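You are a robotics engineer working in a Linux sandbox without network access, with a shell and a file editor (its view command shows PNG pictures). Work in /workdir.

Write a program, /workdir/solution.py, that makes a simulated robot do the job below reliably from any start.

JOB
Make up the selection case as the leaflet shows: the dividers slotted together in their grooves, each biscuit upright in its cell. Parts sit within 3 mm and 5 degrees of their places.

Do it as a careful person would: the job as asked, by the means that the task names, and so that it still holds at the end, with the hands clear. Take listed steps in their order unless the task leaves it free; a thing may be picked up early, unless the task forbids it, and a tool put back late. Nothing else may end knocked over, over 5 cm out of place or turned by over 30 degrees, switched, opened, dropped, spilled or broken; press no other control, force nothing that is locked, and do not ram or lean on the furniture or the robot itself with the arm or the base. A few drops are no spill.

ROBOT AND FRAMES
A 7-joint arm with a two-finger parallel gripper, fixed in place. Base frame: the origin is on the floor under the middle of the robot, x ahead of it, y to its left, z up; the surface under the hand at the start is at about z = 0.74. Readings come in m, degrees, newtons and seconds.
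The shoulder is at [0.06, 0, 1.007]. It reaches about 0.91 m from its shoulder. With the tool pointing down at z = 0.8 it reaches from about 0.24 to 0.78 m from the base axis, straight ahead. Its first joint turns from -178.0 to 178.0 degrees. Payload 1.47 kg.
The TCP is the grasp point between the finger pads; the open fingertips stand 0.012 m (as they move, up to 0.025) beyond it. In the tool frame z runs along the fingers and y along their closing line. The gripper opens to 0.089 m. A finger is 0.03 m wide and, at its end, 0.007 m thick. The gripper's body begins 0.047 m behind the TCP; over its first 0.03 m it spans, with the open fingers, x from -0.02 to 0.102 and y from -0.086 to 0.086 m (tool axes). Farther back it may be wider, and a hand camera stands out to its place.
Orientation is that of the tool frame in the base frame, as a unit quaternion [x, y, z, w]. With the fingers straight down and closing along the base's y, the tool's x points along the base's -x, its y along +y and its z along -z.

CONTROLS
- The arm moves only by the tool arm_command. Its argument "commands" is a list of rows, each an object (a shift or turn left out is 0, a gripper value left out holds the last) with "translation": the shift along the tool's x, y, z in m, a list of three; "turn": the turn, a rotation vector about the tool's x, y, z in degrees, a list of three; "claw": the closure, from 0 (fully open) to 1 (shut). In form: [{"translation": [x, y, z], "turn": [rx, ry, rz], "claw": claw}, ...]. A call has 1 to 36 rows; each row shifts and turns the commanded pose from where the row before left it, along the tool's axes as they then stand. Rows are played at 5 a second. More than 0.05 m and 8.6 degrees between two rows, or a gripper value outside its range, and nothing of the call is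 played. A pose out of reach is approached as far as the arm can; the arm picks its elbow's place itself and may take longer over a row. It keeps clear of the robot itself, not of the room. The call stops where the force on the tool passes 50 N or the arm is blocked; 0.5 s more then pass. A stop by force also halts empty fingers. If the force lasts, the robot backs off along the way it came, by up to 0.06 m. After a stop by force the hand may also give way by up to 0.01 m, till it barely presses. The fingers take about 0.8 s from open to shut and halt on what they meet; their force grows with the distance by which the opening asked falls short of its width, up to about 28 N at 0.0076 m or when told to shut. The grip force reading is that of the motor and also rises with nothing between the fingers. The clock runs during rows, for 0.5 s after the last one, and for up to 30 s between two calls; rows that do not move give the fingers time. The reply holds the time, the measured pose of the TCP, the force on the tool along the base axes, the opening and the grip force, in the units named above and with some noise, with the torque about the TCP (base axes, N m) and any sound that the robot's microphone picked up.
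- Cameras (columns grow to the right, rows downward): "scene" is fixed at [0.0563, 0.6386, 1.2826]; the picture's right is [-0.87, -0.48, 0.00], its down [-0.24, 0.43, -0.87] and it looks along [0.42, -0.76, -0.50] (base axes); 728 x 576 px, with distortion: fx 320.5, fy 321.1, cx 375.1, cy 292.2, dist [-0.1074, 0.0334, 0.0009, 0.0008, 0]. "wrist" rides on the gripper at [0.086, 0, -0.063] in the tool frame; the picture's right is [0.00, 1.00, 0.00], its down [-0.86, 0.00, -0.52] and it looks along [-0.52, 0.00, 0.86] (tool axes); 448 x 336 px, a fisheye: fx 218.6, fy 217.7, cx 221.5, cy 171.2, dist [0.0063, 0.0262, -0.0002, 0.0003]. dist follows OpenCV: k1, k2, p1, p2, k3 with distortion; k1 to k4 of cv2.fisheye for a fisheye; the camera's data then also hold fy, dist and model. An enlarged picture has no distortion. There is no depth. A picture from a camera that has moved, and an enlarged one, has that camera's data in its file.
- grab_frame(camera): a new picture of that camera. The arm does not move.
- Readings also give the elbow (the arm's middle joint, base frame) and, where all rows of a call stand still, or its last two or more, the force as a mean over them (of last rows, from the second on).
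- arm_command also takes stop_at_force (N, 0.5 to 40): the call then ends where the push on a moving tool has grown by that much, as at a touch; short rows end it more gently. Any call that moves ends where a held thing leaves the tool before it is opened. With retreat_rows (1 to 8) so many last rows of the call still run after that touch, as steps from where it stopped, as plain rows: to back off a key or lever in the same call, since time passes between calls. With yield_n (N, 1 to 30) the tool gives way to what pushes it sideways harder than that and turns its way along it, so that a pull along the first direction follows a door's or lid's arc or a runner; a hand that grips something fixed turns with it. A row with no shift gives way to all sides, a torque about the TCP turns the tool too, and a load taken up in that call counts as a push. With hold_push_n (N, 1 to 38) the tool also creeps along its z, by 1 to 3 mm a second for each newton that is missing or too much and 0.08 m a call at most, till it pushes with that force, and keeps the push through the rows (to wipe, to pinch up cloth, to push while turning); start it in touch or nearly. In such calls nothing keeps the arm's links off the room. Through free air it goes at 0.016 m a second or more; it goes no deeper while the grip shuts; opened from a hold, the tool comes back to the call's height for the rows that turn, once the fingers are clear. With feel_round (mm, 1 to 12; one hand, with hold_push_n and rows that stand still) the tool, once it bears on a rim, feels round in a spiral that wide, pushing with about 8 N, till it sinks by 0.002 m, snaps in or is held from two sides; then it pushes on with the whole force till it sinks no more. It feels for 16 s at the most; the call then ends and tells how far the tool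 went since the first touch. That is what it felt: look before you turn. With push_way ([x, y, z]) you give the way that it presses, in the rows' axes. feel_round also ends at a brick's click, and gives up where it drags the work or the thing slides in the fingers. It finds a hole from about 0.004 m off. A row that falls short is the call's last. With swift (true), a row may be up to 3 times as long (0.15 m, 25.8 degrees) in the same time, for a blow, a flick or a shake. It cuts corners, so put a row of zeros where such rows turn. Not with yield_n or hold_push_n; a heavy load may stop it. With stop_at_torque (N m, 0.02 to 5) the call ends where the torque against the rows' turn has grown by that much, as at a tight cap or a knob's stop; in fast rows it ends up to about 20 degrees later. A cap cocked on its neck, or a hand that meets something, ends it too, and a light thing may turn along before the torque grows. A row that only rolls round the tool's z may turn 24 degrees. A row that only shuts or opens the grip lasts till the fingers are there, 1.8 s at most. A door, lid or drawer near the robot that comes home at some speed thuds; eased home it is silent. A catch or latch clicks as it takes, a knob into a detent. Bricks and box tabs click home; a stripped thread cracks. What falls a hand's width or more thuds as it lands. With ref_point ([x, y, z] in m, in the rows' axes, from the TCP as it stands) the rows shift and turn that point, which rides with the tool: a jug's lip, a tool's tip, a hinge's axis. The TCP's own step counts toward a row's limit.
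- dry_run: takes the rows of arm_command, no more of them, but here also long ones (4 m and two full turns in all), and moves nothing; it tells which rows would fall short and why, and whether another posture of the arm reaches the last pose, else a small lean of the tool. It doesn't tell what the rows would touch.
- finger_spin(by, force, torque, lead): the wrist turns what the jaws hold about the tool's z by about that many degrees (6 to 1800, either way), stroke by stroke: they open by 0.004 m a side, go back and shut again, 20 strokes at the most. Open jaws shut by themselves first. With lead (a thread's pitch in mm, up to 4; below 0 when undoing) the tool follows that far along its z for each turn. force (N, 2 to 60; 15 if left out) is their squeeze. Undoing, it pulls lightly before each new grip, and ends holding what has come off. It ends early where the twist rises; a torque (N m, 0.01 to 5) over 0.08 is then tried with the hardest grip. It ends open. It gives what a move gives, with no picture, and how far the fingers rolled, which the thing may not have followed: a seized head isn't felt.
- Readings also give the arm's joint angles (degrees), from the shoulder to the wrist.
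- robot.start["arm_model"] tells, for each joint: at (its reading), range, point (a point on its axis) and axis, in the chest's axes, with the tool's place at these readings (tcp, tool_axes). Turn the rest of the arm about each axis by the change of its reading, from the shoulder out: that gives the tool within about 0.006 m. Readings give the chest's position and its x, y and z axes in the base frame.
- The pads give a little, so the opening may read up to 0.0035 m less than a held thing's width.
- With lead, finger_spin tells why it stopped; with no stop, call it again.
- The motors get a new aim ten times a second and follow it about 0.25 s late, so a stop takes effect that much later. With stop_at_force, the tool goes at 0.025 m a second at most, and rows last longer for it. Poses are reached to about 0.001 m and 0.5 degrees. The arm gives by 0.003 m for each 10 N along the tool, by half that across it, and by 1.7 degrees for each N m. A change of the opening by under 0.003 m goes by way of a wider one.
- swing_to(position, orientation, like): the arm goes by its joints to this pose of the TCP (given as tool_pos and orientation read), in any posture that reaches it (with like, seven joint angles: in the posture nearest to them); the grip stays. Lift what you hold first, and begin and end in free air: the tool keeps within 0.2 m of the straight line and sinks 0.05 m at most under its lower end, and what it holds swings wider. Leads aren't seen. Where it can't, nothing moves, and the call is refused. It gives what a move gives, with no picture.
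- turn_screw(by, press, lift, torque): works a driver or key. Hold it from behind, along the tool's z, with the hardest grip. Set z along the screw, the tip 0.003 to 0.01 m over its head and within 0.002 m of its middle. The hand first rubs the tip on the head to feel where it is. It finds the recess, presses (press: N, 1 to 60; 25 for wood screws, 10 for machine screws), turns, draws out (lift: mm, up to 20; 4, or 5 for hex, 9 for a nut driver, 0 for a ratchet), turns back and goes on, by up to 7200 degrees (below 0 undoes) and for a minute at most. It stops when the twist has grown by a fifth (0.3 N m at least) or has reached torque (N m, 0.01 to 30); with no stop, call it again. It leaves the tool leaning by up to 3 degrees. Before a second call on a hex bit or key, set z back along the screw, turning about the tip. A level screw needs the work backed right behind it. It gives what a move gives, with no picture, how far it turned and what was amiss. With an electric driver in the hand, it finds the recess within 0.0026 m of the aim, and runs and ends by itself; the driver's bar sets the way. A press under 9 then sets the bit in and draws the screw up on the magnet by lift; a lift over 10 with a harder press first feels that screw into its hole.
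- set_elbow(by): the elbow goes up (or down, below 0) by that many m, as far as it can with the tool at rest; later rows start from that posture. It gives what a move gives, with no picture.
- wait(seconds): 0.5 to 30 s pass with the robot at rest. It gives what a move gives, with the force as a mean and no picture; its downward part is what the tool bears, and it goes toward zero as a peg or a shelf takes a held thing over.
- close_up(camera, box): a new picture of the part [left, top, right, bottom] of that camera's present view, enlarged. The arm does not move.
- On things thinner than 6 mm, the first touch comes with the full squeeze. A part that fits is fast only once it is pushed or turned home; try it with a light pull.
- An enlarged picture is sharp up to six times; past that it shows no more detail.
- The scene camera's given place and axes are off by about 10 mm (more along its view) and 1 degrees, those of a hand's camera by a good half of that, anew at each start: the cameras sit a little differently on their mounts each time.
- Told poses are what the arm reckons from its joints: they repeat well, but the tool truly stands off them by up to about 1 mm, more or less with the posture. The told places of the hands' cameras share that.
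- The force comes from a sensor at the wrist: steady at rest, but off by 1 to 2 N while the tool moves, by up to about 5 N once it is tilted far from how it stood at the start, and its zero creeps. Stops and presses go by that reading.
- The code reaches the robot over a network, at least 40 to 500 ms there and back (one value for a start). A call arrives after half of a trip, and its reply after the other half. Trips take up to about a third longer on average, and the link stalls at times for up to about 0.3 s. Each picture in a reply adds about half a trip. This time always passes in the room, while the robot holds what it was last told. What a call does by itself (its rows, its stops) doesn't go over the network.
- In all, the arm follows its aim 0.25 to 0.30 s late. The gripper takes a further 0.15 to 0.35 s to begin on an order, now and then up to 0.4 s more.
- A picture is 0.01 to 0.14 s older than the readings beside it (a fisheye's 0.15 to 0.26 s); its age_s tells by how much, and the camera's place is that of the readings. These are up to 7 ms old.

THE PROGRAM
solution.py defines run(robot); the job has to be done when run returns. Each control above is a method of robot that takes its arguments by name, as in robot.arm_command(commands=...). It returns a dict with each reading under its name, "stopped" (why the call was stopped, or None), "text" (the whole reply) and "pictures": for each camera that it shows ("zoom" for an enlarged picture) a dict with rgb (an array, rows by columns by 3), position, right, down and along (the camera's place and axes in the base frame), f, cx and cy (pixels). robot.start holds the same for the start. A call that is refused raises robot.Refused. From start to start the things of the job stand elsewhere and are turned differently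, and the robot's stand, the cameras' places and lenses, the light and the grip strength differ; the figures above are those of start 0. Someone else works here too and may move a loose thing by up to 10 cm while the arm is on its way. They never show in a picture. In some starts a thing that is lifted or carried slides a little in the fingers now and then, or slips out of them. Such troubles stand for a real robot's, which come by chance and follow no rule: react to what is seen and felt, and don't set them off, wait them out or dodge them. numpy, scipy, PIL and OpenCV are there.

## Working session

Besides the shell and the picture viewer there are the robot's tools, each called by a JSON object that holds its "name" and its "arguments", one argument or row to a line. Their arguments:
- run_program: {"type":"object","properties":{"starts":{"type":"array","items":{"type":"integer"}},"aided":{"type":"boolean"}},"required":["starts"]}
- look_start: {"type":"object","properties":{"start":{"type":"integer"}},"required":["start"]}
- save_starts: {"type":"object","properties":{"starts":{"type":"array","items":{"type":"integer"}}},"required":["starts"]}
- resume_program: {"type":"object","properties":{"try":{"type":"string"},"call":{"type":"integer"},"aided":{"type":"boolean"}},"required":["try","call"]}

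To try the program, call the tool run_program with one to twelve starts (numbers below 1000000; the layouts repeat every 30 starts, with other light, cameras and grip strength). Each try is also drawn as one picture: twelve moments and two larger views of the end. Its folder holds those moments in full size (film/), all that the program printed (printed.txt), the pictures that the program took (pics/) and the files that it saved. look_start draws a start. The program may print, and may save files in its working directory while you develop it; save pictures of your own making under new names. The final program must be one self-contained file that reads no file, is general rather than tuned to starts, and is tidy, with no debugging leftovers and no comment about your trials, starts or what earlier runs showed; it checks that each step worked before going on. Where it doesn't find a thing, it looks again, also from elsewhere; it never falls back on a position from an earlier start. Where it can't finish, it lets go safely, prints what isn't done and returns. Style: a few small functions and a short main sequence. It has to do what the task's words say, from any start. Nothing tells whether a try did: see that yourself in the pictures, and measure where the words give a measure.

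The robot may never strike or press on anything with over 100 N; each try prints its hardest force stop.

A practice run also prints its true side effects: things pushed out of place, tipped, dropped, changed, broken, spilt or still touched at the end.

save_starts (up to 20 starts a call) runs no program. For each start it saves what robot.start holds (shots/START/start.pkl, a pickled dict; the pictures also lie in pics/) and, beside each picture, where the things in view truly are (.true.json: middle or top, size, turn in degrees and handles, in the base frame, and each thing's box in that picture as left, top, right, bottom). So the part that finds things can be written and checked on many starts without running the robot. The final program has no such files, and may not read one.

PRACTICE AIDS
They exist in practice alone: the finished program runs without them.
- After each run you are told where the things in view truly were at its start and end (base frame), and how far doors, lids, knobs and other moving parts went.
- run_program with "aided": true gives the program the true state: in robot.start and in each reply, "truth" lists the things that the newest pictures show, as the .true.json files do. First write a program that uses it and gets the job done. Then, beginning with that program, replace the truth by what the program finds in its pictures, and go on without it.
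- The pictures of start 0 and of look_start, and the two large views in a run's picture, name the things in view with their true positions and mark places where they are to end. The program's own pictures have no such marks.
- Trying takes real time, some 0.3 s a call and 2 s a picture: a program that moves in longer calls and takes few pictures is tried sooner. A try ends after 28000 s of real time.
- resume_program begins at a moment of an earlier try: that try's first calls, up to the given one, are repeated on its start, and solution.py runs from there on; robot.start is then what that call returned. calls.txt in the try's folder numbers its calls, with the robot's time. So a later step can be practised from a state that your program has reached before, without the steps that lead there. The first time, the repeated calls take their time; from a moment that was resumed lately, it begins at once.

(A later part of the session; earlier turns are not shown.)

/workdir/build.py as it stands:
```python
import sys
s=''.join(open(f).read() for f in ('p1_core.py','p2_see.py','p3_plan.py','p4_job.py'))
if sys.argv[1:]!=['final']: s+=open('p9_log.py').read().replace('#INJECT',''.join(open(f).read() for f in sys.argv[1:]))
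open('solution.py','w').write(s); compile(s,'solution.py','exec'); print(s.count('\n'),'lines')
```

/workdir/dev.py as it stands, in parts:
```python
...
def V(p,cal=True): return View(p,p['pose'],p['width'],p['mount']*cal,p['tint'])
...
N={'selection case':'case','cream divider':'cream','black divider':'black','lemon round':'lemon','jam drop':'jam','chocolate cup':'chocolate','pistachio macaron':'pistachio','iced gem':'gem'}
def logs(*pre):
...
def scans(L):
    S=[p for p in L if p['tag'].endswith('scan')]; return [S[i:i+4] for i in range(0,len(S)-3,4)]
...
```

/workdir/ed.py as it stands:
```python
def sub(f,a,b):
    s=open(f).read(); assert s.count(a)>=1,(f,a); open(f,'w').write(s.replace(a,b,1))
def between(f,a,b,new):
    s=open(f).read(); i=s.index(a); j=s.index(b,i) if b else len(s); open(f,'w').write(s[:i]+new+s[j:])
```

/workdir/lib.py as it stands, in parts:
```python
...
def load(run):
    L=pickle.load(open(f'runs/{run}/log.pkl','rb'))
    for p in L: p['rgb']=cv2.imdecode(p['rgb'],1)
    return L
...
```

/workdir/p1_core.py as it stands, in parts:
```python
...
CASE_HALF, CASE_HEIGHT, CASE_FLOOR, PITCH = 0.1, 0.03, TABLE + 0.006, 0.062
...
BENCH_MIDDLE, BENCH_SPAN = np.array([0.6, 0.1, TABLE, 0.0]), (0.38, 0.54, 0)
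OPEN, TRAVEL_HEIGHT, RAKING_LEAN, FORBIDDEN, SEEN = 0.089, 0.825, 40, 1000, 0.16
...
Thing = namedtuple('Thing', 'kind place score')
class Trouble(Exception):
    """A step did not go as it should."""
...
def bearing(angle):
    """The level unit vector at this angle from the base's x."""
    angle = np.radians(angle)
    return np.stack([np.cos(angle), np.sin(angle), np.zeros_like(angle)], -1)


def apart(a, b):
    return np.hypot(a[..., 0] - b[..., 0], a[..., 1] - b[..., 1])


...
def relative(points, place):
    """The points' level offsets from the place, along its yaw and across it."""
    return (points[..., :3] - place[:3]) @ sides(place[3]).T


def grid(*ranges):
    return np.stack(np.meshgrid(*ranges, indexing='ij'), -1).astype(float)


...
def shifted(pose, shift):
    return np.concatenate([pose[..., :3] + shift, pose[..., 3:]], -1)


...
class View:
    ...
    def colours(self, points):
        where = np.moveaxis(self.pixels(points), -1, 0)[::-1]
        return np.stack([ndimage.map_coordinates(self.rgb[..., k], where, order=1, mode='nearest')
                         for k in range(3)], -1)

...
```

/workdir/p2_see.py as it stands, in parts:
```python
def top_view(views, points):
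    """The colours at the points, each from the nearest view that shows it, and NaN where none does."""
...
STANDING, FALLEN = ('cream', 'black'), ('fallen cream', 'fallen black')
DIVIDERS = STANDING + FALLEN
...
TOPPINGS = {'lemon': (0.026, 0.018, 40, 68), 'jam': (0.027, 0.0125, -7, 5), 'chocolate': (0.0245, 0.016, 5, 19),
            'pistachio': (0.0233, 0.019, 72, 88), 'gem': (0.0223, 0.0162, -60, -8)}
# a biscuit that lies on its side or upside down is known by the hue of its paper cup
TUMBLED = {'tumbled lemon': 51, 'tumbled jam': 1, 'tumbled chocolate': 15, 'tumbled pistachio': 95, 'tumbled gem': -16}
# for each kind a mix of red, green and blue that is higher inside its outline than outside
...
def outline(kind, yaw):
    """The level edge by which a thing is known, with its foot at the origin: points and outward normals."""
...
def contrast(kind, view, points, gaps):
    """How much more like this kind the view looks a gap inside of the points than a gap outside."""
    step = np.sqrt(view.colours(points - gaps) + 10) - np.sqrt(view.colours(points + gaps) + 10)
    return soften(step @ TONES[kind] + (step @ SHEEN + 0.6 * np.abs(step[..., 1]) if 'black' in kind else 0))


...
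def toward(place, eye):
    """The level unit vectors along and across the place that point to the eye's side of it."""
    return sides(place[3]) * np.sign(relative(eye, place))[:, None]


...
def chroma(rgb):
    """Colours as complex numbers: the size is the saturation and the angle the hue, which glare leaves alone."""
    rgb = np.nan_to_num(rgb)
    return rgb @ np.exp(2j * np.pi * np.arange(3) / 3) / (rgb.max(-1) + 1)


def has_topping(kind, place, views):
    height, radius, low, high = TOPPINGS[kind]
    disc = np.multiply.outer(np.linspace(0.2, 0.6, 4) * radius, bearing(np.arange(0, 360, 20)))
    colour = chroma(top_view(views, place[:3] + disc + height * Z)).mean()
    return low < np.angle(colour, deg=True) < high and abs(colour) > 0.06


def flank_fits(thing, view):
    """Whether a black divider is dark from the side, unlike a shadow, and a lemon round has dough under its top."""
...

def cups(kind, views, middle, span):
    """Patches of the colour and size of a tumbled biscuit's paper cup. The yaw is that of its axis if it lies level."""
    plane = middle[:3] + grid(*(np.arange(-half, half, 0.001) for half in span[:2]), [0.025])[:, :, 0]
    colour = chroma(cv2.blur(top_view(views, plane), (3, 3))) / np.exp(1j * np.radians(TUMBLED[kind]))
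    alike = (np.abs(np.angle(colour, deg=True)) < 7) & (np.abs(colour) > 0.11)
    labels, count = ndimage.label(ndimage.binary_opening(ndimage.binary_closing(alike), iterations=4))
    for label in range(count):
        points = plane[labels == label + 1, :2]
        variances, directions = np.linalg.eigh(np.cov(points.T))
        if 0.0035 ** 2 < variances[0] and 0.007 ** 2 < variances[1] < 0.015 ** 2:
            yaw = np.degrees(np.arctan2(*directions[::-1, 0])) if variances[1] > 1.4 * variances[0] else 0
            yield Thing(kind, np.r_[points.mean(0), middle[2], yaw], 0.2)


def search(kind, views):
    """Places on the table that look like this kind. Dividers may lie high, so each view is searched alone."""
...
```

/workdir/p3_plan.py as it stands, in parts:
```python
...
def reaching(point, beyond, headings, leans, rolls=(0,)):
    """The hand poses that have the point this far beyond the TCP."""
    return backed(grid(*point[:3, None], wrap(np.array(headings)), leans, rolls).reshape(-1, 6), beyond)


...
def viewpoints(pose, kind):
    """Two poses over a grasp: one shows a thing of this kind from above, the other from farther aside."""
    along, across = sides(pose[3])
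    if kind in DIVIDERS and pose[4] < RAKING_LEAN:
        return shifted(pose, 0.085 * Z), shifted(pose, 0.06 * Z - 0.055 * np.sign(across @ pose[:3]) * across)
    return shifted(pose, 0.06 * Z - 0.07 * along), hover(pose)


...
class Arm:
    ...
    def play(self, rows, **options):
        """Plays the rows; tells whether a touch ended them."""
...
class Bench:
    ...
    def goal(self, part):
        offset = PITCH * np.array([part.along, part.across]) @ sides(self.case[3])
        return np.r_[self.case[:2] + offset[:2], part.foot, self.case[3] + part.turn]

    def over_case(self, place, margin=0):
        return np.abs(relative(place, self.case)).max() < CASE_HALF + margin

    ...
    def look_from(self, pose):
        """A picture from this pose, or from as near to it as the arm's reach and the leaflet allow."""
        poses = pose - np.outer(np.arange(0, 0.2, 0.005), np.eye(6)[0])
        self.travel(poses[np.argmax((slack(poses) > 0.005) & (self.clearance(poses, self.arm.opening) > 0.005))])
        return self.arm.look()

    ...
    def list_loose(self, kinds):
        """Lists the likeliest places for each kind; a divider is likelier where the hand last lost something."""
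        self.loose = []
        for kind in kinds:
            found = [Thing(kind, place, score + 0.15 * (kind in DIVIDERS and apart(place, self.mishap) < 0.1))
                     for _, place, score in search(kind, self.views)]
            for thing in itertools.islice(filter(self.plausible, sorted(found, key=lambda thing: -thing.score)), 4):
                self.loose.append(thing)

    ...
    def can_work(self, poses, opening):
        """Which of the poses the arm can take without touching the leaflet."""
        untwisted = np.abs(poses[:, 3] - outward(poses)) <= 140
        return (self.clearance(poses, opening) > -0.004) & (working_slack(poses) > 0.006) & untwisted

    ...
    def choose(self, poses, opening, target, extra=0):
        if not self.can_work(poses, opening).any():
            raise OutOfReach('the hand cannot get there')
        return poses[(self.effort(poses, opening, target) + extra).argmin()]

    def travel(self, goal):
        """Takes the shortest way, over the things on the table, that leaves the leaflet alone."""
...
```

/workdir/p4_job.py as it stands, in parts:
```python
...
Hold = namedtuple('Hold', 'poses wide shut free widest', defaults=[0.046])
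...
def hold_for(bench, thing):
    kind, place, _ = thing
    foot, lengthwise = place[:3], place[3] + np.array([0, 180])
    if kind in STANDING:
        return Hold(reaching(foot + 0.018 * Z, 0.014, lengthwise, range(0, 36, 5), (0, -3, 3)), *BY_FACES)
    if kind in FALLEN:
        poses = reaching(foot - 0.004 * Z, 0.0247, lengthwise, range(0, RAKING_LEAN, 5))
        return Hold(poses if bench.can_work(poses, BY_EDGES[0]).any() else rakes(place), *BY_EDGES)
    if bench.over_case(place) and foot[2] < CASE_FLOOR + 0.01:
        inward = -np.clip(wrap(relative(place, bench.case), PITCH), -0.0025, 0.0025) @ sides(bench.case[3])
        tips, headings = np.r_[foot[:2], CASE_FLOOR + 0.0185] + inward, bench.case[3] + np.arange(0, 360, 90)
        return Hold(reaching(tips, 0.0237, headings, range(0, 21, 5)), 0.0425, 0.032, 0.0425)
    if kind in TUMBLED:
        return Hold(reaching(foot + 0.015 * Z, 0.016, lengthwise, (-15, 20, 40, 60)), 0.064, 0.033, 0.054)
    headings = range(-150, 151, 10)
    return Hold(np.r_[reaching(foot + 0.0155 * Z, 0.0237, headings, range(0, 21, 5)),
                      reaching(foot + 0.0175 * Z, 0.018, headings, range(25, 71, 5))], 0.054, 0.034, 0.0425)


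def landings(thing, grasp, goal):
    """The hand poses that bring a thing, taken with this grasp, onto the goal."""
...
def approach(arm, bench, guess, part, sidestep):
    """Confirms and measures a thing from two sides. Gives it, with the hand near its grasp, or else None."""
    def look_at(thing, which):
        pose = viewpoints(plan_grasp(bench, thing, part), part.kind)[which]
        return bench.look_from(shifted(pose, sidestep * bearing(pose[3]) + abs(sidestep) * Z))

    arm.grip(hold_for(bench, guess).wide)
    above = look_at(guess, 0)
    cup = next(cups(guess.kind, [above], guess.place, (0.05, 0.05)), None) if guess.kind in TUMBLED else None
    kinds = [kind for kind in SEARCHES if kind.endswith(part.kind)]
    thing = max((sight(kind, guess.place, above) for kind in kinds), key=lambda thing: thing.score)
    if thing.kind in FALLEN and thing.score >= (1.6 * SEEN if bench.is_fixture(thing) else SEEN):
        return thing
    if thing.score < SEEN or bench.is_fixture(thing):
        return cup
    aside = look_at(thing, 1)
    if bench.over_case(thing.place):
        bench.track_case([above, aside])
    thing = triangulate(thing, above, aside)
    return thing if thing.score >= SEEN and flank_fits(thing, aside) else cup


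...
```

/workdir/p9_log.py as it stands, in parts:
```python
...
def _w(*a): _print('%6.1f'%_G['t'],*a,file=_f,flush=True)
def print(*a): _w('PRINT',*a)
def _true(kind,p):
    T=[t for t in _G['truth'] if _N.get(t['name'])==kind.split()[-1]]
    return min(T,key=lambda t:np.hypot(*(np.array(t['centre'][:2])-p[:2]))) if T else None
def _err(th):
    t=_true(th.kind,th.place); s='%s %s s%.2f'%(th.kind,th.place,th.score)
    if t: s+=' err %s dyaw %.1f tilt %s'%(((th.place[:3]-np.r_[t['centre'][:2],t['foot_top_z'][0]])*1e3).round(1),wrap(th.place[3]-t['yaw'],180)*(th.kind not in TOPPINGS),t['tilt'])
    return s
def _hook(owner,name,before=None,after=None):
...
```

View /tmp/a.png

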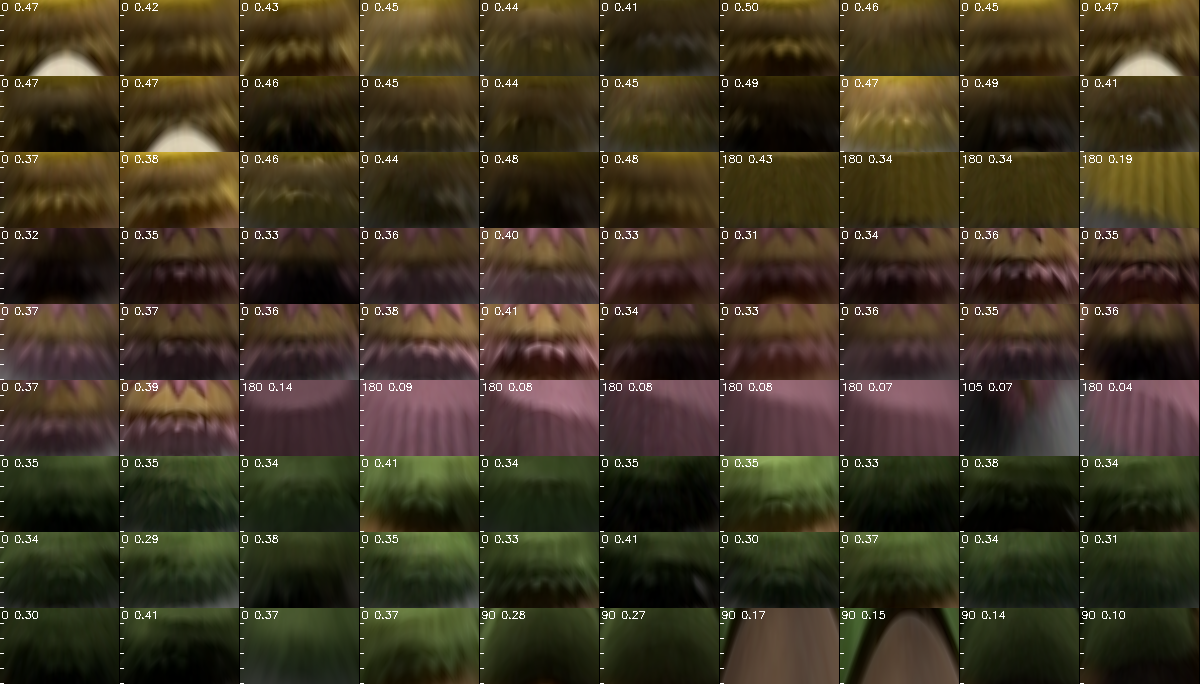

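```bash
cd /workdir && cat > t_up2.py <<'E'
from dev import *
D=pickle.load(open('bis.pkl','rb')); S=[]
for p in D: S.append((p['kind'],p['t']['tilt'],V(dict(p['a'],rgb=cv2.imdecode(p['a']['rgb'],1))),Thing(*p['sight'])))
for p in pickle.load(open('/tmp/bis2.pkl','rb')):
    if p['t']['tilt']>60: S.append((p['kind'],p['t']['tilt'],V(p),p['thing']))
def metrics(v,t):
    kind,place,score=t; points,normals=outline(kind,0); points=points+place[:3]
    c=contrast(kind,v,points,0.0012*normals); sect=ndimage.uniform_filter1d(c,9,mode='wrap').min()
    steps=np.arange(-0.005,0.0051,0.00025); C=np.array([contrast(kind,v,points+s*normals,0.0008*normals) for s in steps]); r=steps[ndimage.uniform_filter1d(C,3,axis=1,mode='wrap').argmax(0)]
    h,rad=TOPPINGS[kind][:2]; disc=np.multiply.outer(np.linspace(0.2,0.85,6)*rad,bearing(np.arange(0,360,10))); rgb=v.colours(place[:3]+disc+h*Z); hue=np.angle(chroma(rgb),deg=True)
    return [score,sect,np.mean(np.abs(r)<0.0012),np.median(hue),np.percentile(hue,90)-np.percentile(hue,10),np.percentile(hue,80),abs(chroma(rgb).mean())]
print('score sector onedge hue spread hue80 sat')
for k in ('pistachio','gem','lemon','chocolate'):
    for name,lo,hi,q in (('up',-1,8,[0,2,98,100]),('side',60,130,[0,50,100]),('down',130,181,[0,50,100])):
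        M=np.array([metrics(v,t) for kk,tilt,v,t in S if kk==k and lo<tilt<=hi and (t.score>0.1 or name=='down')])
        if len(M): print(k,name,len(M),*[np.percentile(M[:,j],q).round(2) for j in range(7 if k=='pistachio' else 3)])
E
python3 t_up2.py
```

```text
score sector onedge hue spread hue80 sat
pistachio up 176 [0.33 0.34 0.5  0.51] [0.29 0.35 0.54 0.56] [0.71 0.84 1.   1.  ] [76.8  78.17 82.96 83.61] [1.13 1.33 5.74 8.09] [78.41 78.98 84.24 84.91] [0.39 0.39 0.44 0.45]
pistachio side 17 [0.14 0.16 0.28] [-0.01  0.09  0.29] [0.42 0.56 0.92] [82.53 86.42 92.11] [20.98 29.84 56.89] [90.59 93.09 93.74] [0.37 0.41 0.44]
pistachio down 7 [0. 0. 0.] [-0.06  0.09  0.3 ] [0.24 0.62 0.69] [92.68 94.44 95.99] [ 3.56  7.22 10.96] [94.76 95.96 98.7 ] [0.15 0.24 0.36]
gem up 144 [0.26 0.32 0.43 0.44] [0.3  0.35 0.5  0.52] [0.74 0.88 1.   1.  ]
gem side 3 [0.17 0.21 0.21] [0.   0.02 0.02] [0.61 0.61 0.71]
gem down 18 [0.12 0.31 0.41] [-0.01  0.35  0.46] [0.61 0.97 1.  ]
lemon up 71 [0.36 0.37 0.52 0.53] [0.16 0.17 0.57 0.57] [0.75 0.77 1.   1.  ]
lemon side 2 [0.13 0.14 0.15] [-0.15 -0.06  0.03] [0.6  0.62 0.64]
lemon down 8 [0.28 0.41 0.5 ] [0.25 0.38 0.55] [0.69 0.77 1.  ]
chocolate up 165 [0.41 0.48 0.67 0.68] [0.34 0.45 0.7  0.71] [0.97 0.99 1.   1.  ]
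chocolate side 2 [0.16 0.17 0.17] [-0.08 -0.06 -0.04] [0.38 0.4  0.42]
chocolate down 3 [0. 0. 0.] [-0.33 -0.24 -0.23] [0.12 0.19 0.24]
```

```bash
cd /workdir && cat > t_up3.py <<'E'
exec(open('t_up2.py').read().split('def metrics')[0])
def frac(v,t):
    kind,place,score=t; h,rad,lo,hi=TOPPINGS[kind]; disc=np.multiply.outer(np.linspace(0.25,0.85,5)*rad,bearing(np.arange(0,360,10))); hue=np.angle(chroma(v.colours(place[:3]+disc+h*Z)),deg=True)
    return np.mean((hue>lo)&(hue<hi))
for k in TOPPINGS:
    o=[k]
    for name,lo,hi,q in (('up',-1,8,[0,2,10]),('tilt',8,60,[0,50]),('side',60,130,[50,100]),('down',130,181,[50,100])):
        M=[frac(v,t) for kk,tilt,v,t in S if kk==k and lo<tilt<=hi and (t.score>0.1 or name=='down')]
        if M: o+=[name,np.percentile(M,q).round(2)]
    print(*o)
def dough(p):
    v=V(dict(p['b'],rgb=cv2.imdecode(p['b']['rgb'],1))); place=p['tri'][1]; x,y,_=v.eye-place[:3]
    front = 0.019 * bearing(np.degrees(np.arctan2(y, x)) + np.arange(-30, 31, 3))
    band = place[:3] + front + np.multiply.outer(np.arange(0.015, 0.025, 0.0005), [Z])
    h=np.angle(chroma(v.colours(band)).mean(1), deg=True); return h[np.abs(h-33).argmin()]
for k in TOPPINGS: print(k,np.percentile([dough(p) for p in D if p['kind']==k and p['t']['tilt']<30],[0,2,98,100]),np.array([dough(p) for p in D if p['kind']==k and p['t']['tilt']>60]).round())
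E
python3 t_up3.py
```

```text
lemon up [0.83 0.84 0.89] side [0.82 0.85] down [1. 1.]
jam up [0.79 0.86 0.89] tilt [1. 1.] side [0.99 1.  ] down [0.98 1.  ]
chocolate up [0.41 0.51 0.68] side [0.39 0.4 ] down [0.53 0.58]
pistachio up [0.88 0.99 1.  ] tilt [1. 1.] side [0.34 0.53] down [0.01 0.14]
gem up [0.74 0.97 0.98] tilt [1. 1.] side [0.93 0.93] down [1. 1.]
lemon [33.12 34.25 41.03 41.44] [47. 48. 48. 48.]
jam [31.83 32.16 33.75 34.21] []
chocolate [30.76 32.34 36.2  42.04] []
pistachio [67.12 71.46 85.21 89.49] [33. 26. 75. 68. 78. 68.]
gem [27.56 28.58 33.61 33.8 ] [-15.  -2. -15. -13. -18. -13. -14. -15.]
```

```bash
cd /workdir && cat > t_cups.py <<'E'
from dev import *
import glob
from multiprocessing import Pool
from collections import Counter
def feats(kind,views,middle,span):
    plane = middle[:3] + grid(*(np.arange(-half, half, 0.001) for half in span[:2]), [0.025])[:, :, 0]
    rgb=cv2.blur(top_view(views, plane), (3, 3)); C=chroma(rgb); med=np.median(views[0].rgb[...,1])
    for kind in TUMBLED:
        colour = C / np.exp(1j * np.radians(TUMBLED[kind]))
        alike = (np.abs(np.angle(colour, deg=True)) < 7) & (np.abs(colour) > 0.11)
        labels, count = ndimage.label(ndimage.binary_opening(ndimage.binary_closing(alike), iterations=4))
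        for label in range(count):
            m=labels == label + 1; points = plane[m, :2]
            variances, directions = np.linalg.eigh(np.cov(points.T))
            if 0.0035 ** 2 < variances[0] and 0.007 ** 2 < variances[1] < 0.015 ** 2:
                yield dict(kind=kind[8:],xy=points.mean(0),sd=np.sqrt(variances)*1e3,area=m.sum(),fill=m.sum()/(4*np.pi*np.sqrt(variances.prod())*1e6),dh=np.angle(colour[m].mean(),deg=True),sat=abs(colour[m].mean()),val=np.median(rgb[m][:,0])/med)
def one(f):
    r=f.split('/')[1]; O=[]; rng=np.random.default_rng(1)
    try: L=logs(r)[r]; assert 'width' in L[0] and 'tag' in L[0]
    except Exception: return []
    J=[('scan',S,shifted(BENCH_MIDDLE,0.002*Z),BENCH_SPAN) for S in scans(L)[:12]]
    J+=[('close',[p],np.r_[np.array(p['position'][:2]),0.742,0],(0.05,0.05)) for p in L if 'approach' in p['tag'] and (rng.random()<0.15 or any(t['tilt']>60 and N.get(t['name']) in TOPPINGS for t in p['truth']))]
    for what,S,mid,span in J:
        T=[t for p in S for t in p['truth'] if N.get(t['name']) in TOPPINGS]; vs=[V(p) for p in S]; F=list(feats(0,vs,mid,span)); cs=[place(t) for p in L for t in p['truth'] if t['name']=='selection case']
        lf=[t['centre'][0] for p in L for t in p['truth'] if 'leaflet' in t['name']]
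        for c in F:
            near=[t for t in T if apart(np.array(t['centre']),c['xy'])<0.022]; t=near[0] if near else None
            c['what']=what; c['run']=r; c['i']=S[0]['i']; c['oncase']=bool(cs) and np.abs(relative(np.r_[c['xy'],0],cs[-1])).max()<0.1
            c['is']='none' if t is None else 'other '+N[t['name']] if N[t['name']]!=c['kind'] else 'up' if t['tilt']<60 else 'side' if t['tilt']<130 else 'down'
            if t: c['err']=apart(np.array(t['centre']),c['xy'])*1e3
            O.append(c)
        for t in {tuple(t['centre']):t for t in T}.values():
            c=np.array(t['centre'])
            if t['tilt']>60 and (what=='scan' or apart(c,mid)<0.02) and not any(q['kind']==N[t['name']] and apart(c,q['xy'])<0.022 for q in F): O.append({'what':what,'kind':N[t['name']],'is':'MISSED','oncase':0,'run':r,'i':S[0]['i'],'xy':c})
        O.append({'what':what,'kind':'-','is':'n','oncase':0})
    return O
if __name__=='__main__':
    with Pool(2) as P: O=sum(P.map(one,sorted(glob.glob('runs/0[2-9]*/log.pkl')),1),[])
    pickle.dump(O,open('/tmp/cups.pkl','wb'))
    for w in ('scan','close'):
        for k in ['-',*TOPPINGS]: print(w,k,dict(Counter(c['is']+'@'*int(c['oncase']) for c in O if c['what']==w and c['kind']==k)))
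E
time python3 t_cups.py
```

```text
multiprocessing.pool.RemoteTraceback: 
"""
Traceback (most recent call last):
  File "/workdir/t_cups.py", line 22, in one
    J+=[('close',[p],np.r_[np.array(p['position'][:2]),0.742,0],(0.05,0.05)) for p in L if 'approach' in p['tag'] and (rng.random()<0.15 or any(t['tilt']>60 and N.get(t['name']) in TOPPINGS for t in p['truth']))]
                                                                                                                                            ~~~^^^^^^^^^^^^^^^^^^^^^^^^^^^^^^^^^^^^^^^^^^^^^^^^^^^^^^^^^^^^^^^^^^^
  File "/workdir/t_cups.py", line 22, in <genexpr>
    J+=[('close',[p],np.r_[np.array(p['position'][:2]),0.742,0],(0.05,0.05)) for p in L if 'approach' in p['tag'] and (rng.random()<0.15 or any(t['tilt']>60 and N.get(t['name']) in TOPPINGS for t in p['truth']))]
                                                                                                                                                ~^^^^^^^^
KeyError: 'tilt'
"""

The above exception was the direct cause of the following exception:

Traceback (most recent call last):
  File "/workdir/t_cups.py", line 38, in <module>
    with Pool(2) as P: O=sum(P.map(one,sorted(glob.glob('runs/0[2-9]*/log.pkl')),1),[])
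                             ~~~~~^^^^^^^^^^^^^^^^^^^^^^^^^^^^^^^^^^^^^^^^^^^^^^^^^
KeyError: 'tilt'

real	3m11.316s
user	5m48.078s
sys	0m26.626s
```

```bash
cd /workdir && sed -i "s/any(t\['tilt'\]>60 and N/any(t.get('tilt',0)>60 and N/" t_cups.py && time python3 t_cups.py 2>&1 | tail -14
```

```text
scan - {'n': 553}
scan lemon {'up': 427, 'none': 25, 'up@': 96, 'down': 2, 'none@': 2}
scan jam {'side': 8, 'down': 3}
scan chocolate {'up': 139, 'none': 19, 'up@': 22, 'down': 6, 'other gem@': 4, 'side': 4, 'other gem': 2, 'none@': 1, 'side@': 5}
scan pistachio {'down': 5, 'side': 5}
scan gem {'up': 424, 'down': 11, 'side': 1, 'up@': 1}
close - {'n': 1204}
close lemon {'up': 65, 'down': 4, 'side': 2, 'up@': 26, 'none': 3, 'none@': 2}
close jam {'side': 15, 'down': 7}
close chocolate {'up@': 79, 'up': 38, 'down': 2, 'side': 4, 'side@': 13, 'none@': 7}
close pistachio {'down': 6, 'side': 9, 'side@': 4, 'down@': 1}
close gem {'up@': 38, 'up': 41, 'down': 11, 'side': 6}
real	6m41.428s
user	12m10.399s
sys	0m54.894s
```

```bash
cd /workdir && python3 - <<'E'
from dev import *
O=pickle.load(open('/tmp/cups.pkl','rb'))
for k in TOPPINGS:
    for s in ('side','down','none'):
        C=[c for c in O if c['what']=='close' and c['kind']==k and c['is']==s]
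        if C: print(k,s,len(C),*[f'{n} {np.percentile([f(c) for c in C],[0,50,100]).round(2)}' for n,f in dict(ratio=lambda c:(c['sd'][1]/c['sd'][0])**2,err=lambda c:c.get('err',0),fill=lambda c:c['fill'],dh=lambda c:c['dh']).items()])
E
```

```text
lemon side 2 ratio [3.48 5.86 8.23] err [5.39 5.82 6.24] fill [0.95 0.96 0.98] dh [-4.74 -4.42 -4.1 ]
lemon down 4 ratio [1.06 1.18 7.81] err [ 0.7   2.33 15.23] fill [0.6 1.  1. ] dh [-5.27 -4.73 -4.49]
lemon none 5 ratio [1.69 3.05 4.69] err [0. 0. 0.] fill [0.88 0.89 0.97] dh [-5.65 -5.25  0.88]
jam side 15 ratio [2.6  4.37 6.73] err [ 3.9   7.09 12.34] fill [0.93 0.97 0.99] dh [0.74 1.22 1.71]
jam down 7 ratio [1.02 1.24 2.52] err [ 0.88  3.66 10.41] fill [0.97 0.99 1.  ] dh [1.18 1.52 2.11]
chocolate side 17 ratio [ 1.86  4.85 11.85] err [ 2.67  9.53 12.81] fill [0.81 0.94 0.98] dh [1.6  3.15 4.46]
chocolate down 2 ratio [1.14 1.19 1.23] err [3.93 4.26 4.58] fill [0.97 0.97 0.98] dh [1.1  1.79 2.48]
chocolate none 7 ratio [2.79 5.37 6.43] err [0. 0. 0.] fill [0.76 0.87 0.95] dh [2.2  2.68 4.07]
pistachio side 13 ratio [2.06 4.04 5.64] err [2.53 4.65 7.74] fill [0.95 0.98 0.99] dh [-2.68 -0.87  2.33]
pistachio down 7 ratio [1.03 1.23 2.31] err [1.26 2.61 9.9 ] fill [0.97 0.98 1.  ] dh [-1.71 -0.9   1.47]
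gem side 6 ratio [2.02 3.79 4.33] err [4.78 6.42 9.6 ] fill [0.98 0.99 0.99] dh [-0.01  0.64  3.97]
gem down 11 ratio [1.04 1.08 2.37] err [0.13 1.41 9.22] fill [0.97 1.   1.  ] dh [-0.26  0.58  2.66]
```

```bash
cd /workdir && mkdir -p old2 && cp p?_*.py old2/ && python3 - <<'E'
from ed import *
between('p2_see.py',"def has_topping(","def cups(",'''def topping(kind, place, views, share):
    """The colours on this share of the radius of a biscuit's top."""
    height, radius = TOPPINGS[kind][:2]
    disc = np.multiply.outer(np.linspace(0.2, share, 4) * radius, bearing(np.arange(0, 360, 20)))
    return chroma(top_view(views, place[:3] + disc + height * Z))


def hue_within(colours, low, high):
    return (np.abs(np.angle(colours, deg=True) - (low + high) / 2) < (high - low) / 2) & (np.abs(colours) > 0.06)


def has_topping(kind, place, views):
    return hue_within(topping(kind, place, views, 0.6).mean(), *TOPPINGS[kind][2:])


def is_genuine(thing, above, aside):
    """Tells a black divider from a shadow by its dark flank, and a biscuit's top from its paper cup by the dough
    under it or, on a macaron, by its even hue."""
    kind, place, _ = thing
    if kind in STANDING:
        face = grid(np.linspace(-0.08, 0.08, 33), [0.002], [0.012, 0.016, 0.02]) @ [*toward(place, aside.eye), Z]
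        shade = np.median(aside.colours(place[:3] + face)[..., 1]) / np.median(aside.rgb[..., 1])
        return kind == 'cream' or shade < 0.42
    if kind == 'pistachio':
        return hue_within(topping(kind, place, [above], 0.85), *TOPPINGS[kind][2:]).mean() > 0.75
    x, y, _ = aside.eye - place[:3]
    front = 0.019 * bearing(np.degrees(np.arctan2(y, x)) + np.arange(-30, 31, 3))
    bands = place[:3] + front + np.multiply.outer(np.arange(0.015, 0.025, 0.0005), [Z])
    return hue_within(chroma(aside.colours(bands)).mean(1), *DOUGH).any()


''')
sub('p2_see.py',"# a biscuit that lies on its side","DOUGH = (20, 45)\n# a biscuit that lies on its side")
sub('p2_see.py',"'tumbled lemon': 51","'tumbled lemon': 49")
sub('p2_see.py',"middle[2], yaw], 0.2)","middle[2], yaw], 0.25)")
sub('p2_see.py',"variances[1] > 1.4 * variances[0]","variances[1] > 1.6 * variances[0]")
sub('p3_plan.py',"a divider is likelier where the hand last lost something","a stray one is likelier where the hand last lost it")
sub('p3_plan.py',"0.15 * (kind in DIVIDERS and apart","0.15 * (kind not in TOPPINGS and apart")
sub('p4_job.py',"flank_fits(thing, aside)","is_genuine(thing, above, aside)")
sub('p4_job.py',"""    if bench.over_case(place) and foot[2] < CASE_FLOOR + 0.01:
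""","""    if bench.over_case(place) and kind in TUMBLED and place[3]:  # on its side it stands out over the dividers
        tips, headings = np.r_[foot[:2], CASE_FLOOR + 0.023], place[3] + np.arange(0, 360, 90)
        return Hold(reaching(tips, 0.0245, headings, range(0, 21, 5)), 0.058, 0.018, 0.054)
    if bench.over_case(place) and foot[2] < CASE_FLOOR + 0.01:
""")
E
grep -n "def cups" -B3 p2_see.py; cat ed.py; cat > inj_case.py <<'E'
_rng=None; _G['dropped']=set(); _carry=carry; _SEED=0
_hook(_g,"approach",after=lambda r,*a:r and r.kind in TUMBLED and _w("  top_to_left CUP",len(_G['log'])-1,_err(r)))
def carry(arm,bench,part,thing,grasp,opening):
    global _rng
    _rng=_rng or np.random.default_rng(int(arm.robot.start['pictures']['wrist']['rgb'].sum())+_SEED)
    if part.kind not in TOPPINGS or part in _G['dropped']: return _carry(arm,bench,part,thing,grasp,opening)
    _G['dropped'].add(part); g=bench.goal(part)
    a,b=viewpoints(bench.choose(landings(thing,grasp,g),opening,g),'case'); u=_rng.uniform(0.45,0.8); way=bearing(_rng.uniform(0,360))
    pose=shifted(b,(_rng.uniform(0.012,0.03)*way+_rng.uniform(0,0.02)*Z))
    bench.travel(pose if bench.can_work(pose[None],0.05)[0] else a+u*(b-a))
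    arm.play([{'claw':1-(arm.opening+0.008)/OPEN},{},{},{}]); arm.play([{'claw':1-arm.asked/OPEN}]); p0=arm.pose; bench.look_from(a); bench.travel(p0)
    t=_true(part.kind,p0); _w('PRINT DROPPED',part.kind,t and ((relative(np.array(t['centre']),g)*1e3).round(),t['tilt'],t['foot_top_z']))
    raise Trouble('injected')
E
cat > rep2.py <<'E'
import sys,glob,re
for f in sorted(glob.glob(f'runs/{sys.argv[1]}*/trace.txt'),key=lambda f:int(re.search(r'start(\d+)',f)[1])):
    o=f.split('/')[1]; line=''
    for l in open(f):
        if 'INSTALL' in l or 'END' in l:
            if len(line.split())>int(sys.argv[2]): o+='\n  '+line
            line=l[:6].strip().split('.')[0]+re.sub(r"[ ']",'',l[14:]).split(',0,0.746')[0].strip()
        elif 'DROPPED' in l: line+=' D'+re.sub(r'array|[ ()]+',' ',l.split('DROPPED')[1].split(None,1)[1]).strip().replace(' ','')
        elif 'CUP' in l: line+=' cup'+l.split('tilt')[-1].strip()[:3].strip('.')
        elif ' picked' in l: line+=' P%.0f'%(float(l.split()[-2])*1e3)
        elif 'PRINT' in l and 'injected' not in l: line+=' !'+l.split(':')[-1].strip().replace(' ','_').replace('the_','')[:14]
        elif 'SITS' in l and 'LOOK' not in line: line+=' ok' if 'True' in l else ' off'
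        elif 'LOOK_OVER' in l: line+=' LOOK'
        elif l.strip().endswith('scan'): line+=' s'
        if 'END' in l or 'CRASH' in l or 'Not done' in l or 'Stopped' in l: o+='\n '+l.strip()[:150]
    print(o)
E
python3 build.py inj_case.py; awk 'length>120' p[1-4]*.py
```

```text
264-    return hue_within(chroma(aside.colours(bands)).mean(1), *DOUGH).any()
265-
266-
267:def cups(kind, views, middle, span):
def sub(f,a,b):
    s=open(f).read(); assert s.count(a)>=1,(f,a); open(f,'w').write(s.replace(a,b,1))
def between(f,a,b,new):
    s=open(f).read(); i=s.index(a); j=s.index(b,i) if b else len(s); open(f,'w').write(s[:i]+new+s[j:])
1263 lines
```

{"name": "run_program", "arguments": {
  "starts": [6001,6004,348,6008],
  "aided": true
}}

```text
start 6001: the program ran to its end; ended at 3464 s after 1763 calls; force stops 0; side effects: sel biscuit2 broken; picture: runs/053_start6001/film.png
truly, at the start (base frame, m): selection case middle [0.594, 0.262, 0.755], turned -94.0 degrees; cream divider middle [0.533, 0.494, 0.76], turned -97.0 degrees; cream divider middle [0.572, 0.489, 0.76], turned -97.0 degrees; black divider middle [0.612, 0.484, 0.76], turned -97.0 degrees; black divider middle [0.652, 0.48, 0.76], turned -97.0 degrees; iced gem middle [0.428, 0.309, 0.754], turned 7.0 degrees; chocolate cup middle [0.356, 0.217, 0.754], turned -145.0 degrees; pistachio macaron middle [0.508, 0.075, 0.757], turned 169.0 degrees; jam drop middle [0.587, -0.146, 0.754], turned -158.0 degrees; lemon round middle [0.729, -0.124, 0.754], turned 49.0 degrees; jam drop middle [0.374, 0.059, 0.754], turned -135.0 degrees; pistachio macaron middle [0.764, -0.036, 0.754], turned 180.0 degrees; chocolate cup middle [0.434, -0.073, 0.754], turned -74.0 degrees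; iced gem middle [0.607, 0.052, 0.757], turned 152.0 degrees; baking tray middle [0.593, -0.002, 0.744], turned -90.0 degrees
truly, at the end (base frame, m): selection case middle [0.592, 0.263, 0.755], turned -94.0 degrees; cream divider middle [0.561, 0.265, 0.758], turned -93.0 degrees; cream divider middle [0.624, 0.261, 0.758], turned -94.0 degrees; black divider middle [0.59, 0.232, 0.758], turned 177.0 degrees; black divider middle [0.594, 0.293, 0.758], turned 176.0 degrees; iced gem middle [0.651, 0.197, 0.759], turned -2.0 degrees; chocolate cup middle [0.681, -0.03, 0.757], turned 16.0 degrees; pistachio macaron middle [0.526, 0.204, 0.759], turned 83.0 degrees; jam drop middle [0.596, 0.325, 0.759], turned -39.0 degrees; lemon round middle [0.595, 0.253, 0.765], turned 42.0 degrees; jam drop middle [0.588, 0.2, 0.759], turned -138.0 degrees; pistachio macaron middle [0.658, 0.321, 0.759], turned -173.0 degrees; chocolate cup middle [0.434, -0.073, 0.754], turned -74.0 degrees; iced gem middle [0.534, 0.329, 0.759], turned -127.0 degrees; baking tray middle [0.621, -0.013, 0.744], turned -89.0 degrees

start 6004: the program ran to its end; ended at 2002 s after 1083 calls; force stops 0; side effects: none; picture: runs/053_start6004/film.png
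truly, at the start (base frame, m): selection case middle [0.583, 0.085, 0.755], turned -89.0 degrees; cream divider middle [0.523, 0.304, 0.76], turned -60.0 degrees; cream divider middle [0.558, 0.324, 0.76], turned -60.0 degrees; black divider middle [0.593, 0.344, 0.76], turned -60.0 degrees; black divider middle [0.627, 0.364, 0.76], turned -60.0 degrees; iced gem middle [0.581, -0.158, 0.757], turned 78.0 degrees; chocolate cup middle [0.349, -0.233, 0.754], turned 18.0 degrees; pistachio macaron middle [0.649, -0.211, 0.757], turned 101.0 degrees; jam drop middle [0.57, -0.24, 0.757], turned 124.0 degrees; lemon round middle [0.764, -0.16, 0.754], turned 139.0 degrees; jam drop middle [0.383, 0.074, 0.754], turned 130.0 degrees; pistachio macaron middle [0.753, -0.279, 0.754], turned -117.0 degrees; chocolate cup middle [0.4, -0.012, 0.754], turned 108.0 degrees; iced gem middle [0.511, -0.17, 0.757], turned -15.0 degrees; baking tray middle [0.593, -0.152, 0.744], turned -90.0 degrees; divider rack middle [0.575, 0.334, 0.748], turned -60.0 degrees
truly, at the end (base frame, m): selection case middle [0.58, 0.085, 0.755], turned -88.0 degrees; cream divider middle [0.549, 0.084, 0.758], turned -88.0 degrees; cream divider middle [0.611, 0.086, 0.758], turned -88.0 degrees; black divider middle [0.579, 0.116, 0.758], turned 2.0 degrees; black divider middle [0.581, 0.053, 0.758], turned 2.0 degrees; iced gem middle [0.516, 0.144, 0.759], turned 139.0 degrees; chocolate cup middle [0.642, 0.082, 0.765], turned 47.0 degrees; pistachio macaron middle [0.52, 0.021, 0.759], turned 118.0 degrees; jam drop middle [0.578, 0.147, 0.759], turned 125.0 degrees; lemon round middle [0.58, 0.084, 0.759], turned 155.0 degrees; jam drop middle [0.658, 0.229, 0.753], turned -56.0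 degrees; pistachio macaron middle [0.642, 0.148, 0.759], turned -54.0 degrees; chocolate cup middle [0.517, 0.082, 0.759], turned 38.0 degrees; iced gem middle [0.645, 0.026, 0.759], turned -100.0 degrees; baking tray middle [0.593, -0.146, 0.744], turned -89.0 degrees; selection leaflet middle [0.846, 0.111, 0.873], turned -89.0 degrees

start 348: the program ran to its end; ended at 2874 s after 1478 calls; force stops 0; side effects: sel biscuit1 broken; picture: runs/053_start348/film.png
truly, at the start (base frame, m): selection case middle [0.732, 0.205, 0.755], turned -2.0 degrees; cream divider middle [0.504, 0.419, 0.76], turned -61.0 degrees; cream divider middle [0.539, 0.438, 0.76], turned -61.0 degrees; black divider middle [0.574, 0.458, 0.76], turned -61.0 degrees; black divider middle [0.609, 0.477, 0.76], turned -61.0 degrees; iced gem middle [0.67, -0.129, 0.757], turned 1.0 degrees; chocolate cup middle [0.687, 0.013, 0.757], turned -65.0 degrees; pistachio macaron middle [0.463, -0.1, 0.754], turned 55.0 degrees; jam drop middle [0.487, -0.185, 0.754], turned -81.0 degrees; lemon round middle [0.732, -0.055, 0.757], turned 64.0 degrees; jam drop middle [0.667, -0.187, 0.754], turned 81.0 degrees; pistachio macaron middle [0.451, 0.059, 0.754], turned 164.0 degrees; chocolate cup middle [0.466, 0.187, 0.754], turned -15.0 degrees; iced gem middle [0.766, 0.018, 0.757], turned 26.0 degrees; baking tray middle [0.693, -0.052, 0.744], turned -90.0 degrees
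truly, at the end (base frame, m): selection case middle [0.679, 0.095, 0.755], turned 2.0 degrees; cream divider middle [0.678, 0.126, 0.758], turned 2.0 degrees; cream divider middle [0.68, 0.064, 0.758], turned 2.0 degrees; black divider middle [0.648, 0.094, 0.758], turned -88.0 degrees; black divider middle [0.711, 0.096, 0.758], turned -88.0 degrees; iced gem middle [0.738, 0.159, 0.759], turned -100.0 degrees; chocolate cup middle [0.681, 0.034, 0.759], turned -55.0 degrees; pistachio macaron middle [0.744, 0.034, 0.759], turned 61.0 degrees; jam drop middle [0.729, 0.094, 0.765], turned -114.0 degrees; lemon round middle [0.68, 0.095, 0.765], turned 14.0 degrees; jam drop middle [0.617, 0.094, 0.759], turned 44.0 degrees; pistachio macaron middle [0.615, 0.156, 0.759], turned 36.0 degrees; chocolate cup middle [0.617, -0.142, 0.757], turned -121.0 degrees; iced gem middle [0.62, 0.03, 0.759], turned 171.0 degrees; baking tray middle [0.657, -0.119, 0.744], turned -88.0 degrees

start 6008: the program ran to its end; ended at 3567 s after 1593 calls; force stops 0; side effects: sel biscuit7 broken; picture: runs/053_start6008/film.png
truly, at the start (base frame, m): selection case middle [0.499, 0.166, 0.755], turned -1.0 degrees; cream divider middle [0.572, 0.399, 0.76], turned -87.0 degrees; cream divider middle [0.612, 0.401, 0.76], turned -87.0 degrees; black divider middle [0.652, 0.402, 0.76], turned -87.0 degrees; black divider middle [0.692, 0.404, 0.76], turned -87.0 degrees; iced gem middle [0.361, -0.14, 0.754], turned 45.0 degrees; chocolate cup middle [0.576, -0.174, 0.757], turned -10.0 degrees; pistachio macaron middle [0.668, -0.053, 0.757], turned -175.0 degrees; jam drop middle [0.642, -0.179, 0.757], turned -66.0 degrees; lemon round middle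 [0.766, -0.235, 0.754], turned -168.0 degrees; jam drop middle [0.676, 0.105, 0.754], turned 20.0 degrees; pistachio macaron middle [0.552, -0.107, 0.757], turned 165.0 degrees; chocolate cup middle [0.44, -0.203, 0.754], turned 61.0 degrees; iced gem middle [0.817, -0.169, 0.754], turned -87.0 degrees; baking tray middle [0.593, -0.102, 0.744], turned -90.0 degrees
truly, at the end (base frame, m): selection case middle [0.498, 0.166, 0.755], turned -2.0 degrees; cream divider middle [0.499, 0.197, 0.758], turned -2.0 degrees; cream divider middle [0.497, 0.135, 0.758], turned -2.0 degrees; black divider middle [0.466, 0.166, 0.758], turned -92.0 degrees; black divider middle [0.529, 0.165, 0.758], turned -92.0 degrees; iced gem middle [0.433, 0.106, 0.759], turned 166.0 degrees; chocolate cup middle [0.5, 0.228, 0.759], turned -13.0 degrees; pistachio macaron middle [0.677, -0.041, 0.757], turned -101.0 degrees; jam drop middle [0.56, 0.163, 0.759], turned -67.0 degrees; lemon round middle [0.498, 0.168, 0.765], turned -29.0 degrees; jam drop middle [0.438, 0.168, 0.759], turned -34.0 degrees; pistachio macaron middle [0.593, -0.071, 0.757], turned 177.0 degrees; chocolate cup middle [0.497, 0.104, 0.759], turned 45.0 degrees; iced gem middle [0.562, 0.226, 0.759], turned -103.0 degrees; baking tray middle [0.632, -0.059, 0.744], turned -78.0 degrees
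```

```bash
cd /workdir && python3 rep2.py $(ls runs | tail -1 | cut -c1-3) 3
```

```text
053_start348
  189(lemon,0,0 P40 D[-3.,-2.],82,[0.735,0.795] s off !fingers_did_no s off P38 off P39 ok
  331(jam,-1,0 P40 D[-3.,5.],82,[0.735,0.795] s cup82 P37 P40 ok
  452(jam,1,0 P40 D[-14.,-3.],82,[0.74,0.791] s s s !it_is_not_to_b
  558(chocolate,0,1 P40 D[7.,10.],136,[0.737,0.796] s cup136 !held_thing_lef s cup180 !fingers_did_no s cup180 !fingers_did_no s cup180 !fingers_did_no s cup180 !fingers_did_no s cup180 !fingers_did_no s cup180 !fingers_did_no s cup180 !fingers_did_no s cup180 !fingers_did_no s cup180 !fingers_did_no s cup180 P36 !held_thing_lef s P40 !something_is_i s s cup82 P39 P40 !something_is_i s P40 !something_is_i s P40 !something_is_i s P40 !something_is_i s P40 !something_is_i s P40 !something_is_i
  1494(chocolate,0,-1 s cup105 P35 cup180 P40 cup82 P39 P38 D[-0.,0.],82,[0.738,0.79] s P40 !something_is_i s P39 !something_is_i s P39 !something_is_i s P40 !something_is_i s cup82 P27 cup82 P37 cup180 P37 cup105 P37 P39 ok
  2071(pistachio,-1,1 P40 D[-6.,-0.],82,[0.735,0.795] s cup82 P27 cup82 P39 cup180 P40 cup105 P39 P40 ok
  2300(pistachio,1,-1 P40 D[2.,11.],82,[0.735,0.795] s cup82 P28 !fingers_did_no s P40 ok
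  2455(gem,1,1 P40 D[1.,-4.],82,[0.74,0.791] s cup82 P26 cup82 P39 cup180 P40 cup105 P39 P39 ok
  2675(gem,-1,-1 P40 D[-0.,-1.],82,[0.735,0.795] s cup82 P27 cup82 P39 P40 ok LOOK
 2873.8 PRINT Not done: jam biscuit for place (1, 0), chocolate biscuit for place (0, 1)
  2837(lemon,0,0 off P38 ok !jam_biscuit_fo
 2873.8 END [  0.1   0.1   1.    0.1  11.    1.2  13.8 123.    1.    1.2   1.8   0.8   1.2] tilt 82.0 cpu 345
053_start6001
  169(lemon,0,0 P39 D[7.,1.],82,[0.735,0.795] s off !fingers_did_no s off !fingers_did_no s off !fingers_did_no s off !fingers_did_no s off !fingers_did_no s off !fingers_did_no s off !fingers_did_no s off !fingers_did_no s off !fingers_did_no s off !fingers_did_no s off !fingers_did_no s off !fingers_did_no s off !fingers_did_no s off !fingers_did_no s off !fingers_did_no s off !fingers_did_no s off !fingers_did_no s off !fingers_did_no s off !fingers_did_no
  923(jam,-1,0 s P40 D[-7.,-9.],135,[0.74,0.793] s cup135 P37 !held_thing_lef s cup138 !held_thing_lef s cup143 P37 cup180 P40 cup180 P40 cup180 P40 cup180 P40 cup105 P39 P40 !held_thing_lef s P40 ok
  1355(jam,1,0 cup82 P39 cup180 P40 cup105 P39 P39 D[3.,10.],82,[0.735,0.795] s cup82 P37 P40 ok
  1581(chocolate,0,1 P39 D[-7.,9.],137,[0.737,0.796] s cup137 !held_thing_lef s cup180 P34 cup167 P38 cup180 P39 cup180 P39 cup180 P39 cup180 P39 cup180 P39 cup180 P39 cup180 P39 cup180 P39 cup180 P39 cup180 P39 cup180 P39 cup180 P39 cup180 P39 cup180 P39 cup180 P38 cup180 P38
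  2223(chocolate,0,-1 cup180 P38 cup180 P38 cup180 P38 cup180 P38 cup180 P38 cup180 P38 cup180 P38 cup180 P38 cup180 P38 cup180 P38 cup180 P38 cup180 P38 cup180 P38 cup180 P38 cup180 P38 cup180 P38 cup180 P38 cup180 P38 cup180 P38 cup180 P38
  2858(pistachio,-1,1 P40 D[2.,2.],82,[0.74,0.791] s cup82 P35 P40 ok
  2974(pistachio,1,-1 P39 D[16.,25.],0,[0.77,0.797] s off P39 ok
  3057(gem,1,1 P40 D[-6.,10.],133,[0.737,0.797] s cup133 !fingers_did_no s cup144 !fingers_did_no s cup170 !fingers_did_no s cup180 P35 cup82 P39 P39 ok
 3463.9 PRINT Not done: lemon biscuit for place (0, 0), chocolate biscuit for place (0, 1), chocolate biscuit for place (0, -1)
  3299(gem,-1,-1 P40 D[12.,6.],126,[0.74,0.795] s cup126 P38 cup82 P39 P40 ok LOOK !lemon_biscuit_
 3463.9 END [  0.2   1.1   0.9   0.2  12.    1.2   0.4 333.4 290.    1.5   0.5   0.5   1.5] tilt 180.0 cpu 370
053_start6004
  159(lemon,0,0 P40 D[-10.,5.],133,[0.738,0.796] s off P37 off P37 ok
  259(jam,-1,0 P39 D[6.,10.],129,[0.736,0.798] s cup129 !fingers_did_no s cup128 !fingers_did_no s cup129 !fingers_did_no s cup129 !fingers_did_no s cup130 !fingers_did_no s cup130 !fingers_did_no s cup130 !fingers_did_no s cup131 !fingers_did_no s cup131 !fingers_did_no s cup132 !fingers_did_no s cup132 !fingers_did_no s cup132 !fingers_did_no s cup133 !fingers_did_no s cup133 !fingers_did_no s cup133 !fingers_did_no s cup134 !fingers_did_no s cup134 !fingers_did_no s cup135 !fingers_did_no s cup135 !fingers_did_no
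  884(jam,1,0 s cup137 !fingers_did_no s cup140 !fingers_did_no s cup143 !fingers_did_no s cup168 P35 cup82 P39 P40 D[11.,4.],82,[0.735,0.795] s cup82 P28 cup82 P39 cup180 !fingers_did_no s P39 ok
  1254(chocolate,0,1 P40 D[12.,8.],104,[0.736,0.797] s cup104 P37 P38 ok
  1367(chocolate,0,-1 P40 D[-4.,0.],82,[0.74,0.791] s s s !it_is_not_to_b
  1451(pistachio,-1,1 P39 D[4.,1.],82,[0.735,0.795] s cup82 P37 P39 ok
  1574(pistachio,1,-1 P40 D[-5.,1.],0,[0.746,0.773] s off P36 off P38 ok
  1668(gem,1,1 P40 D[-9.,-9.],135,[0.737,0.796] s cup135 P37 cup180 P40 cup82 P39 P40 ok
 2001.6 PRINT Not done: jam biscuit for place (-1, 0), chocolate biscuit for place (0, -1)
  1842(gem,-1,-1 P40 D[9.,-7.],139,[0.74,0.792] s cup139 P37 cup82 P39 P39 ok LOOK !jam_biscuit_fo
 2001.6 END [  0.1   0.1   0.1   1.    1.  124.    0.2   1.3   7.9   0.2   2.5   0.8   1.2] tilt 180.0 cpu 332
053_start6008
  204(lemon,0,0 P40 D[6.,6.],82,[0.74,0.791] s off P37 ok
  308(jam,-1,0 P40 D[10.,-10.],136,[0.74,0.793] s cup136 P38 cup180 P40 cup180 P40 cup180 P40 cup180 P39 cup180 P40 cup180 P39 cup180 P39 cup180 P40 cup180 P39 cup180 P39 cup82 P39 P40 ok
  844(jam,1,0 P40 D[2.,4.],0,[0.746,0.773] s off P36 ok
  940(chocolate,0,1 s P40 D[-7.,9.],0,[0.746,0.773] s off !fingers_did_no s off !held_thing_lef s off P38 ok
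  1143(chocolate,0,-1 P40 D[-1.,-9.],135,[0.737,0.796] s cup135 P34 cup180 P37 s s s cup180 P37 cup82 P35 cup0 P36 P37 ok
  1552(pistachio,-1,1 P40 D[-9.,-5.],127,[0.74,0.794] s cup127 !fingers_did_no s cup127 !fingers_did_no s cup128 !fingers_did_no s cup128 !fingers_did_no s cup128 !fingers_did_no s cup129 !fingers_did_no s cup129 !fingers_did_no s cup129 !fingers_did_no s cup131 !fingers_did_no s cup140 !fingers_did_no s cup168 !fingers_did_no s cup180 P35 cup180 P39 cup180 P39 cup180 P39 cup180 P39 cup180 P39 cup180 P39 cup180 P39
  2276(pistachio,1,-1 cup180 P39 cup180 P39 cup180 P39 cup180 P39 cup180 P39 cup180 P39 cup180 P39 cup180 P40 cup180 P39 cup180 P40 cup180 P39 cup180 P39 cup180 P40 cup180 P40 cup180 P39 cup180 P39 cup180 P39 cup180 P39 cup180 P39 cup180 P39
  3018(gem,1,1 P39 D[-4.,10.],130,[0.74,0.794] s cup130 P38 cup82 P39 P39 ok
  3201(gem,-1,-1 P40 D[-8.,5.],132,[0.737,0.797] s cup132 !fingers_did_no s cup139 !fingers_did_no s cup168 !fingers_did_no s cup180 P35 cup82 P39 P40 ok LOOK
  3509(lemon,0,0 off P39 ok
 3566.1 PRINT Not done: pistachio biscuit for place (-1, 1), pistachio biscuit for place (1, -1)
 3566.1 END [  0.1   0.1   0.1   1.5   6.3   2.    0.8   0.2   1.2 338.6 176.4   0.2   0.9] tilt 82.0 cpu 193
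```

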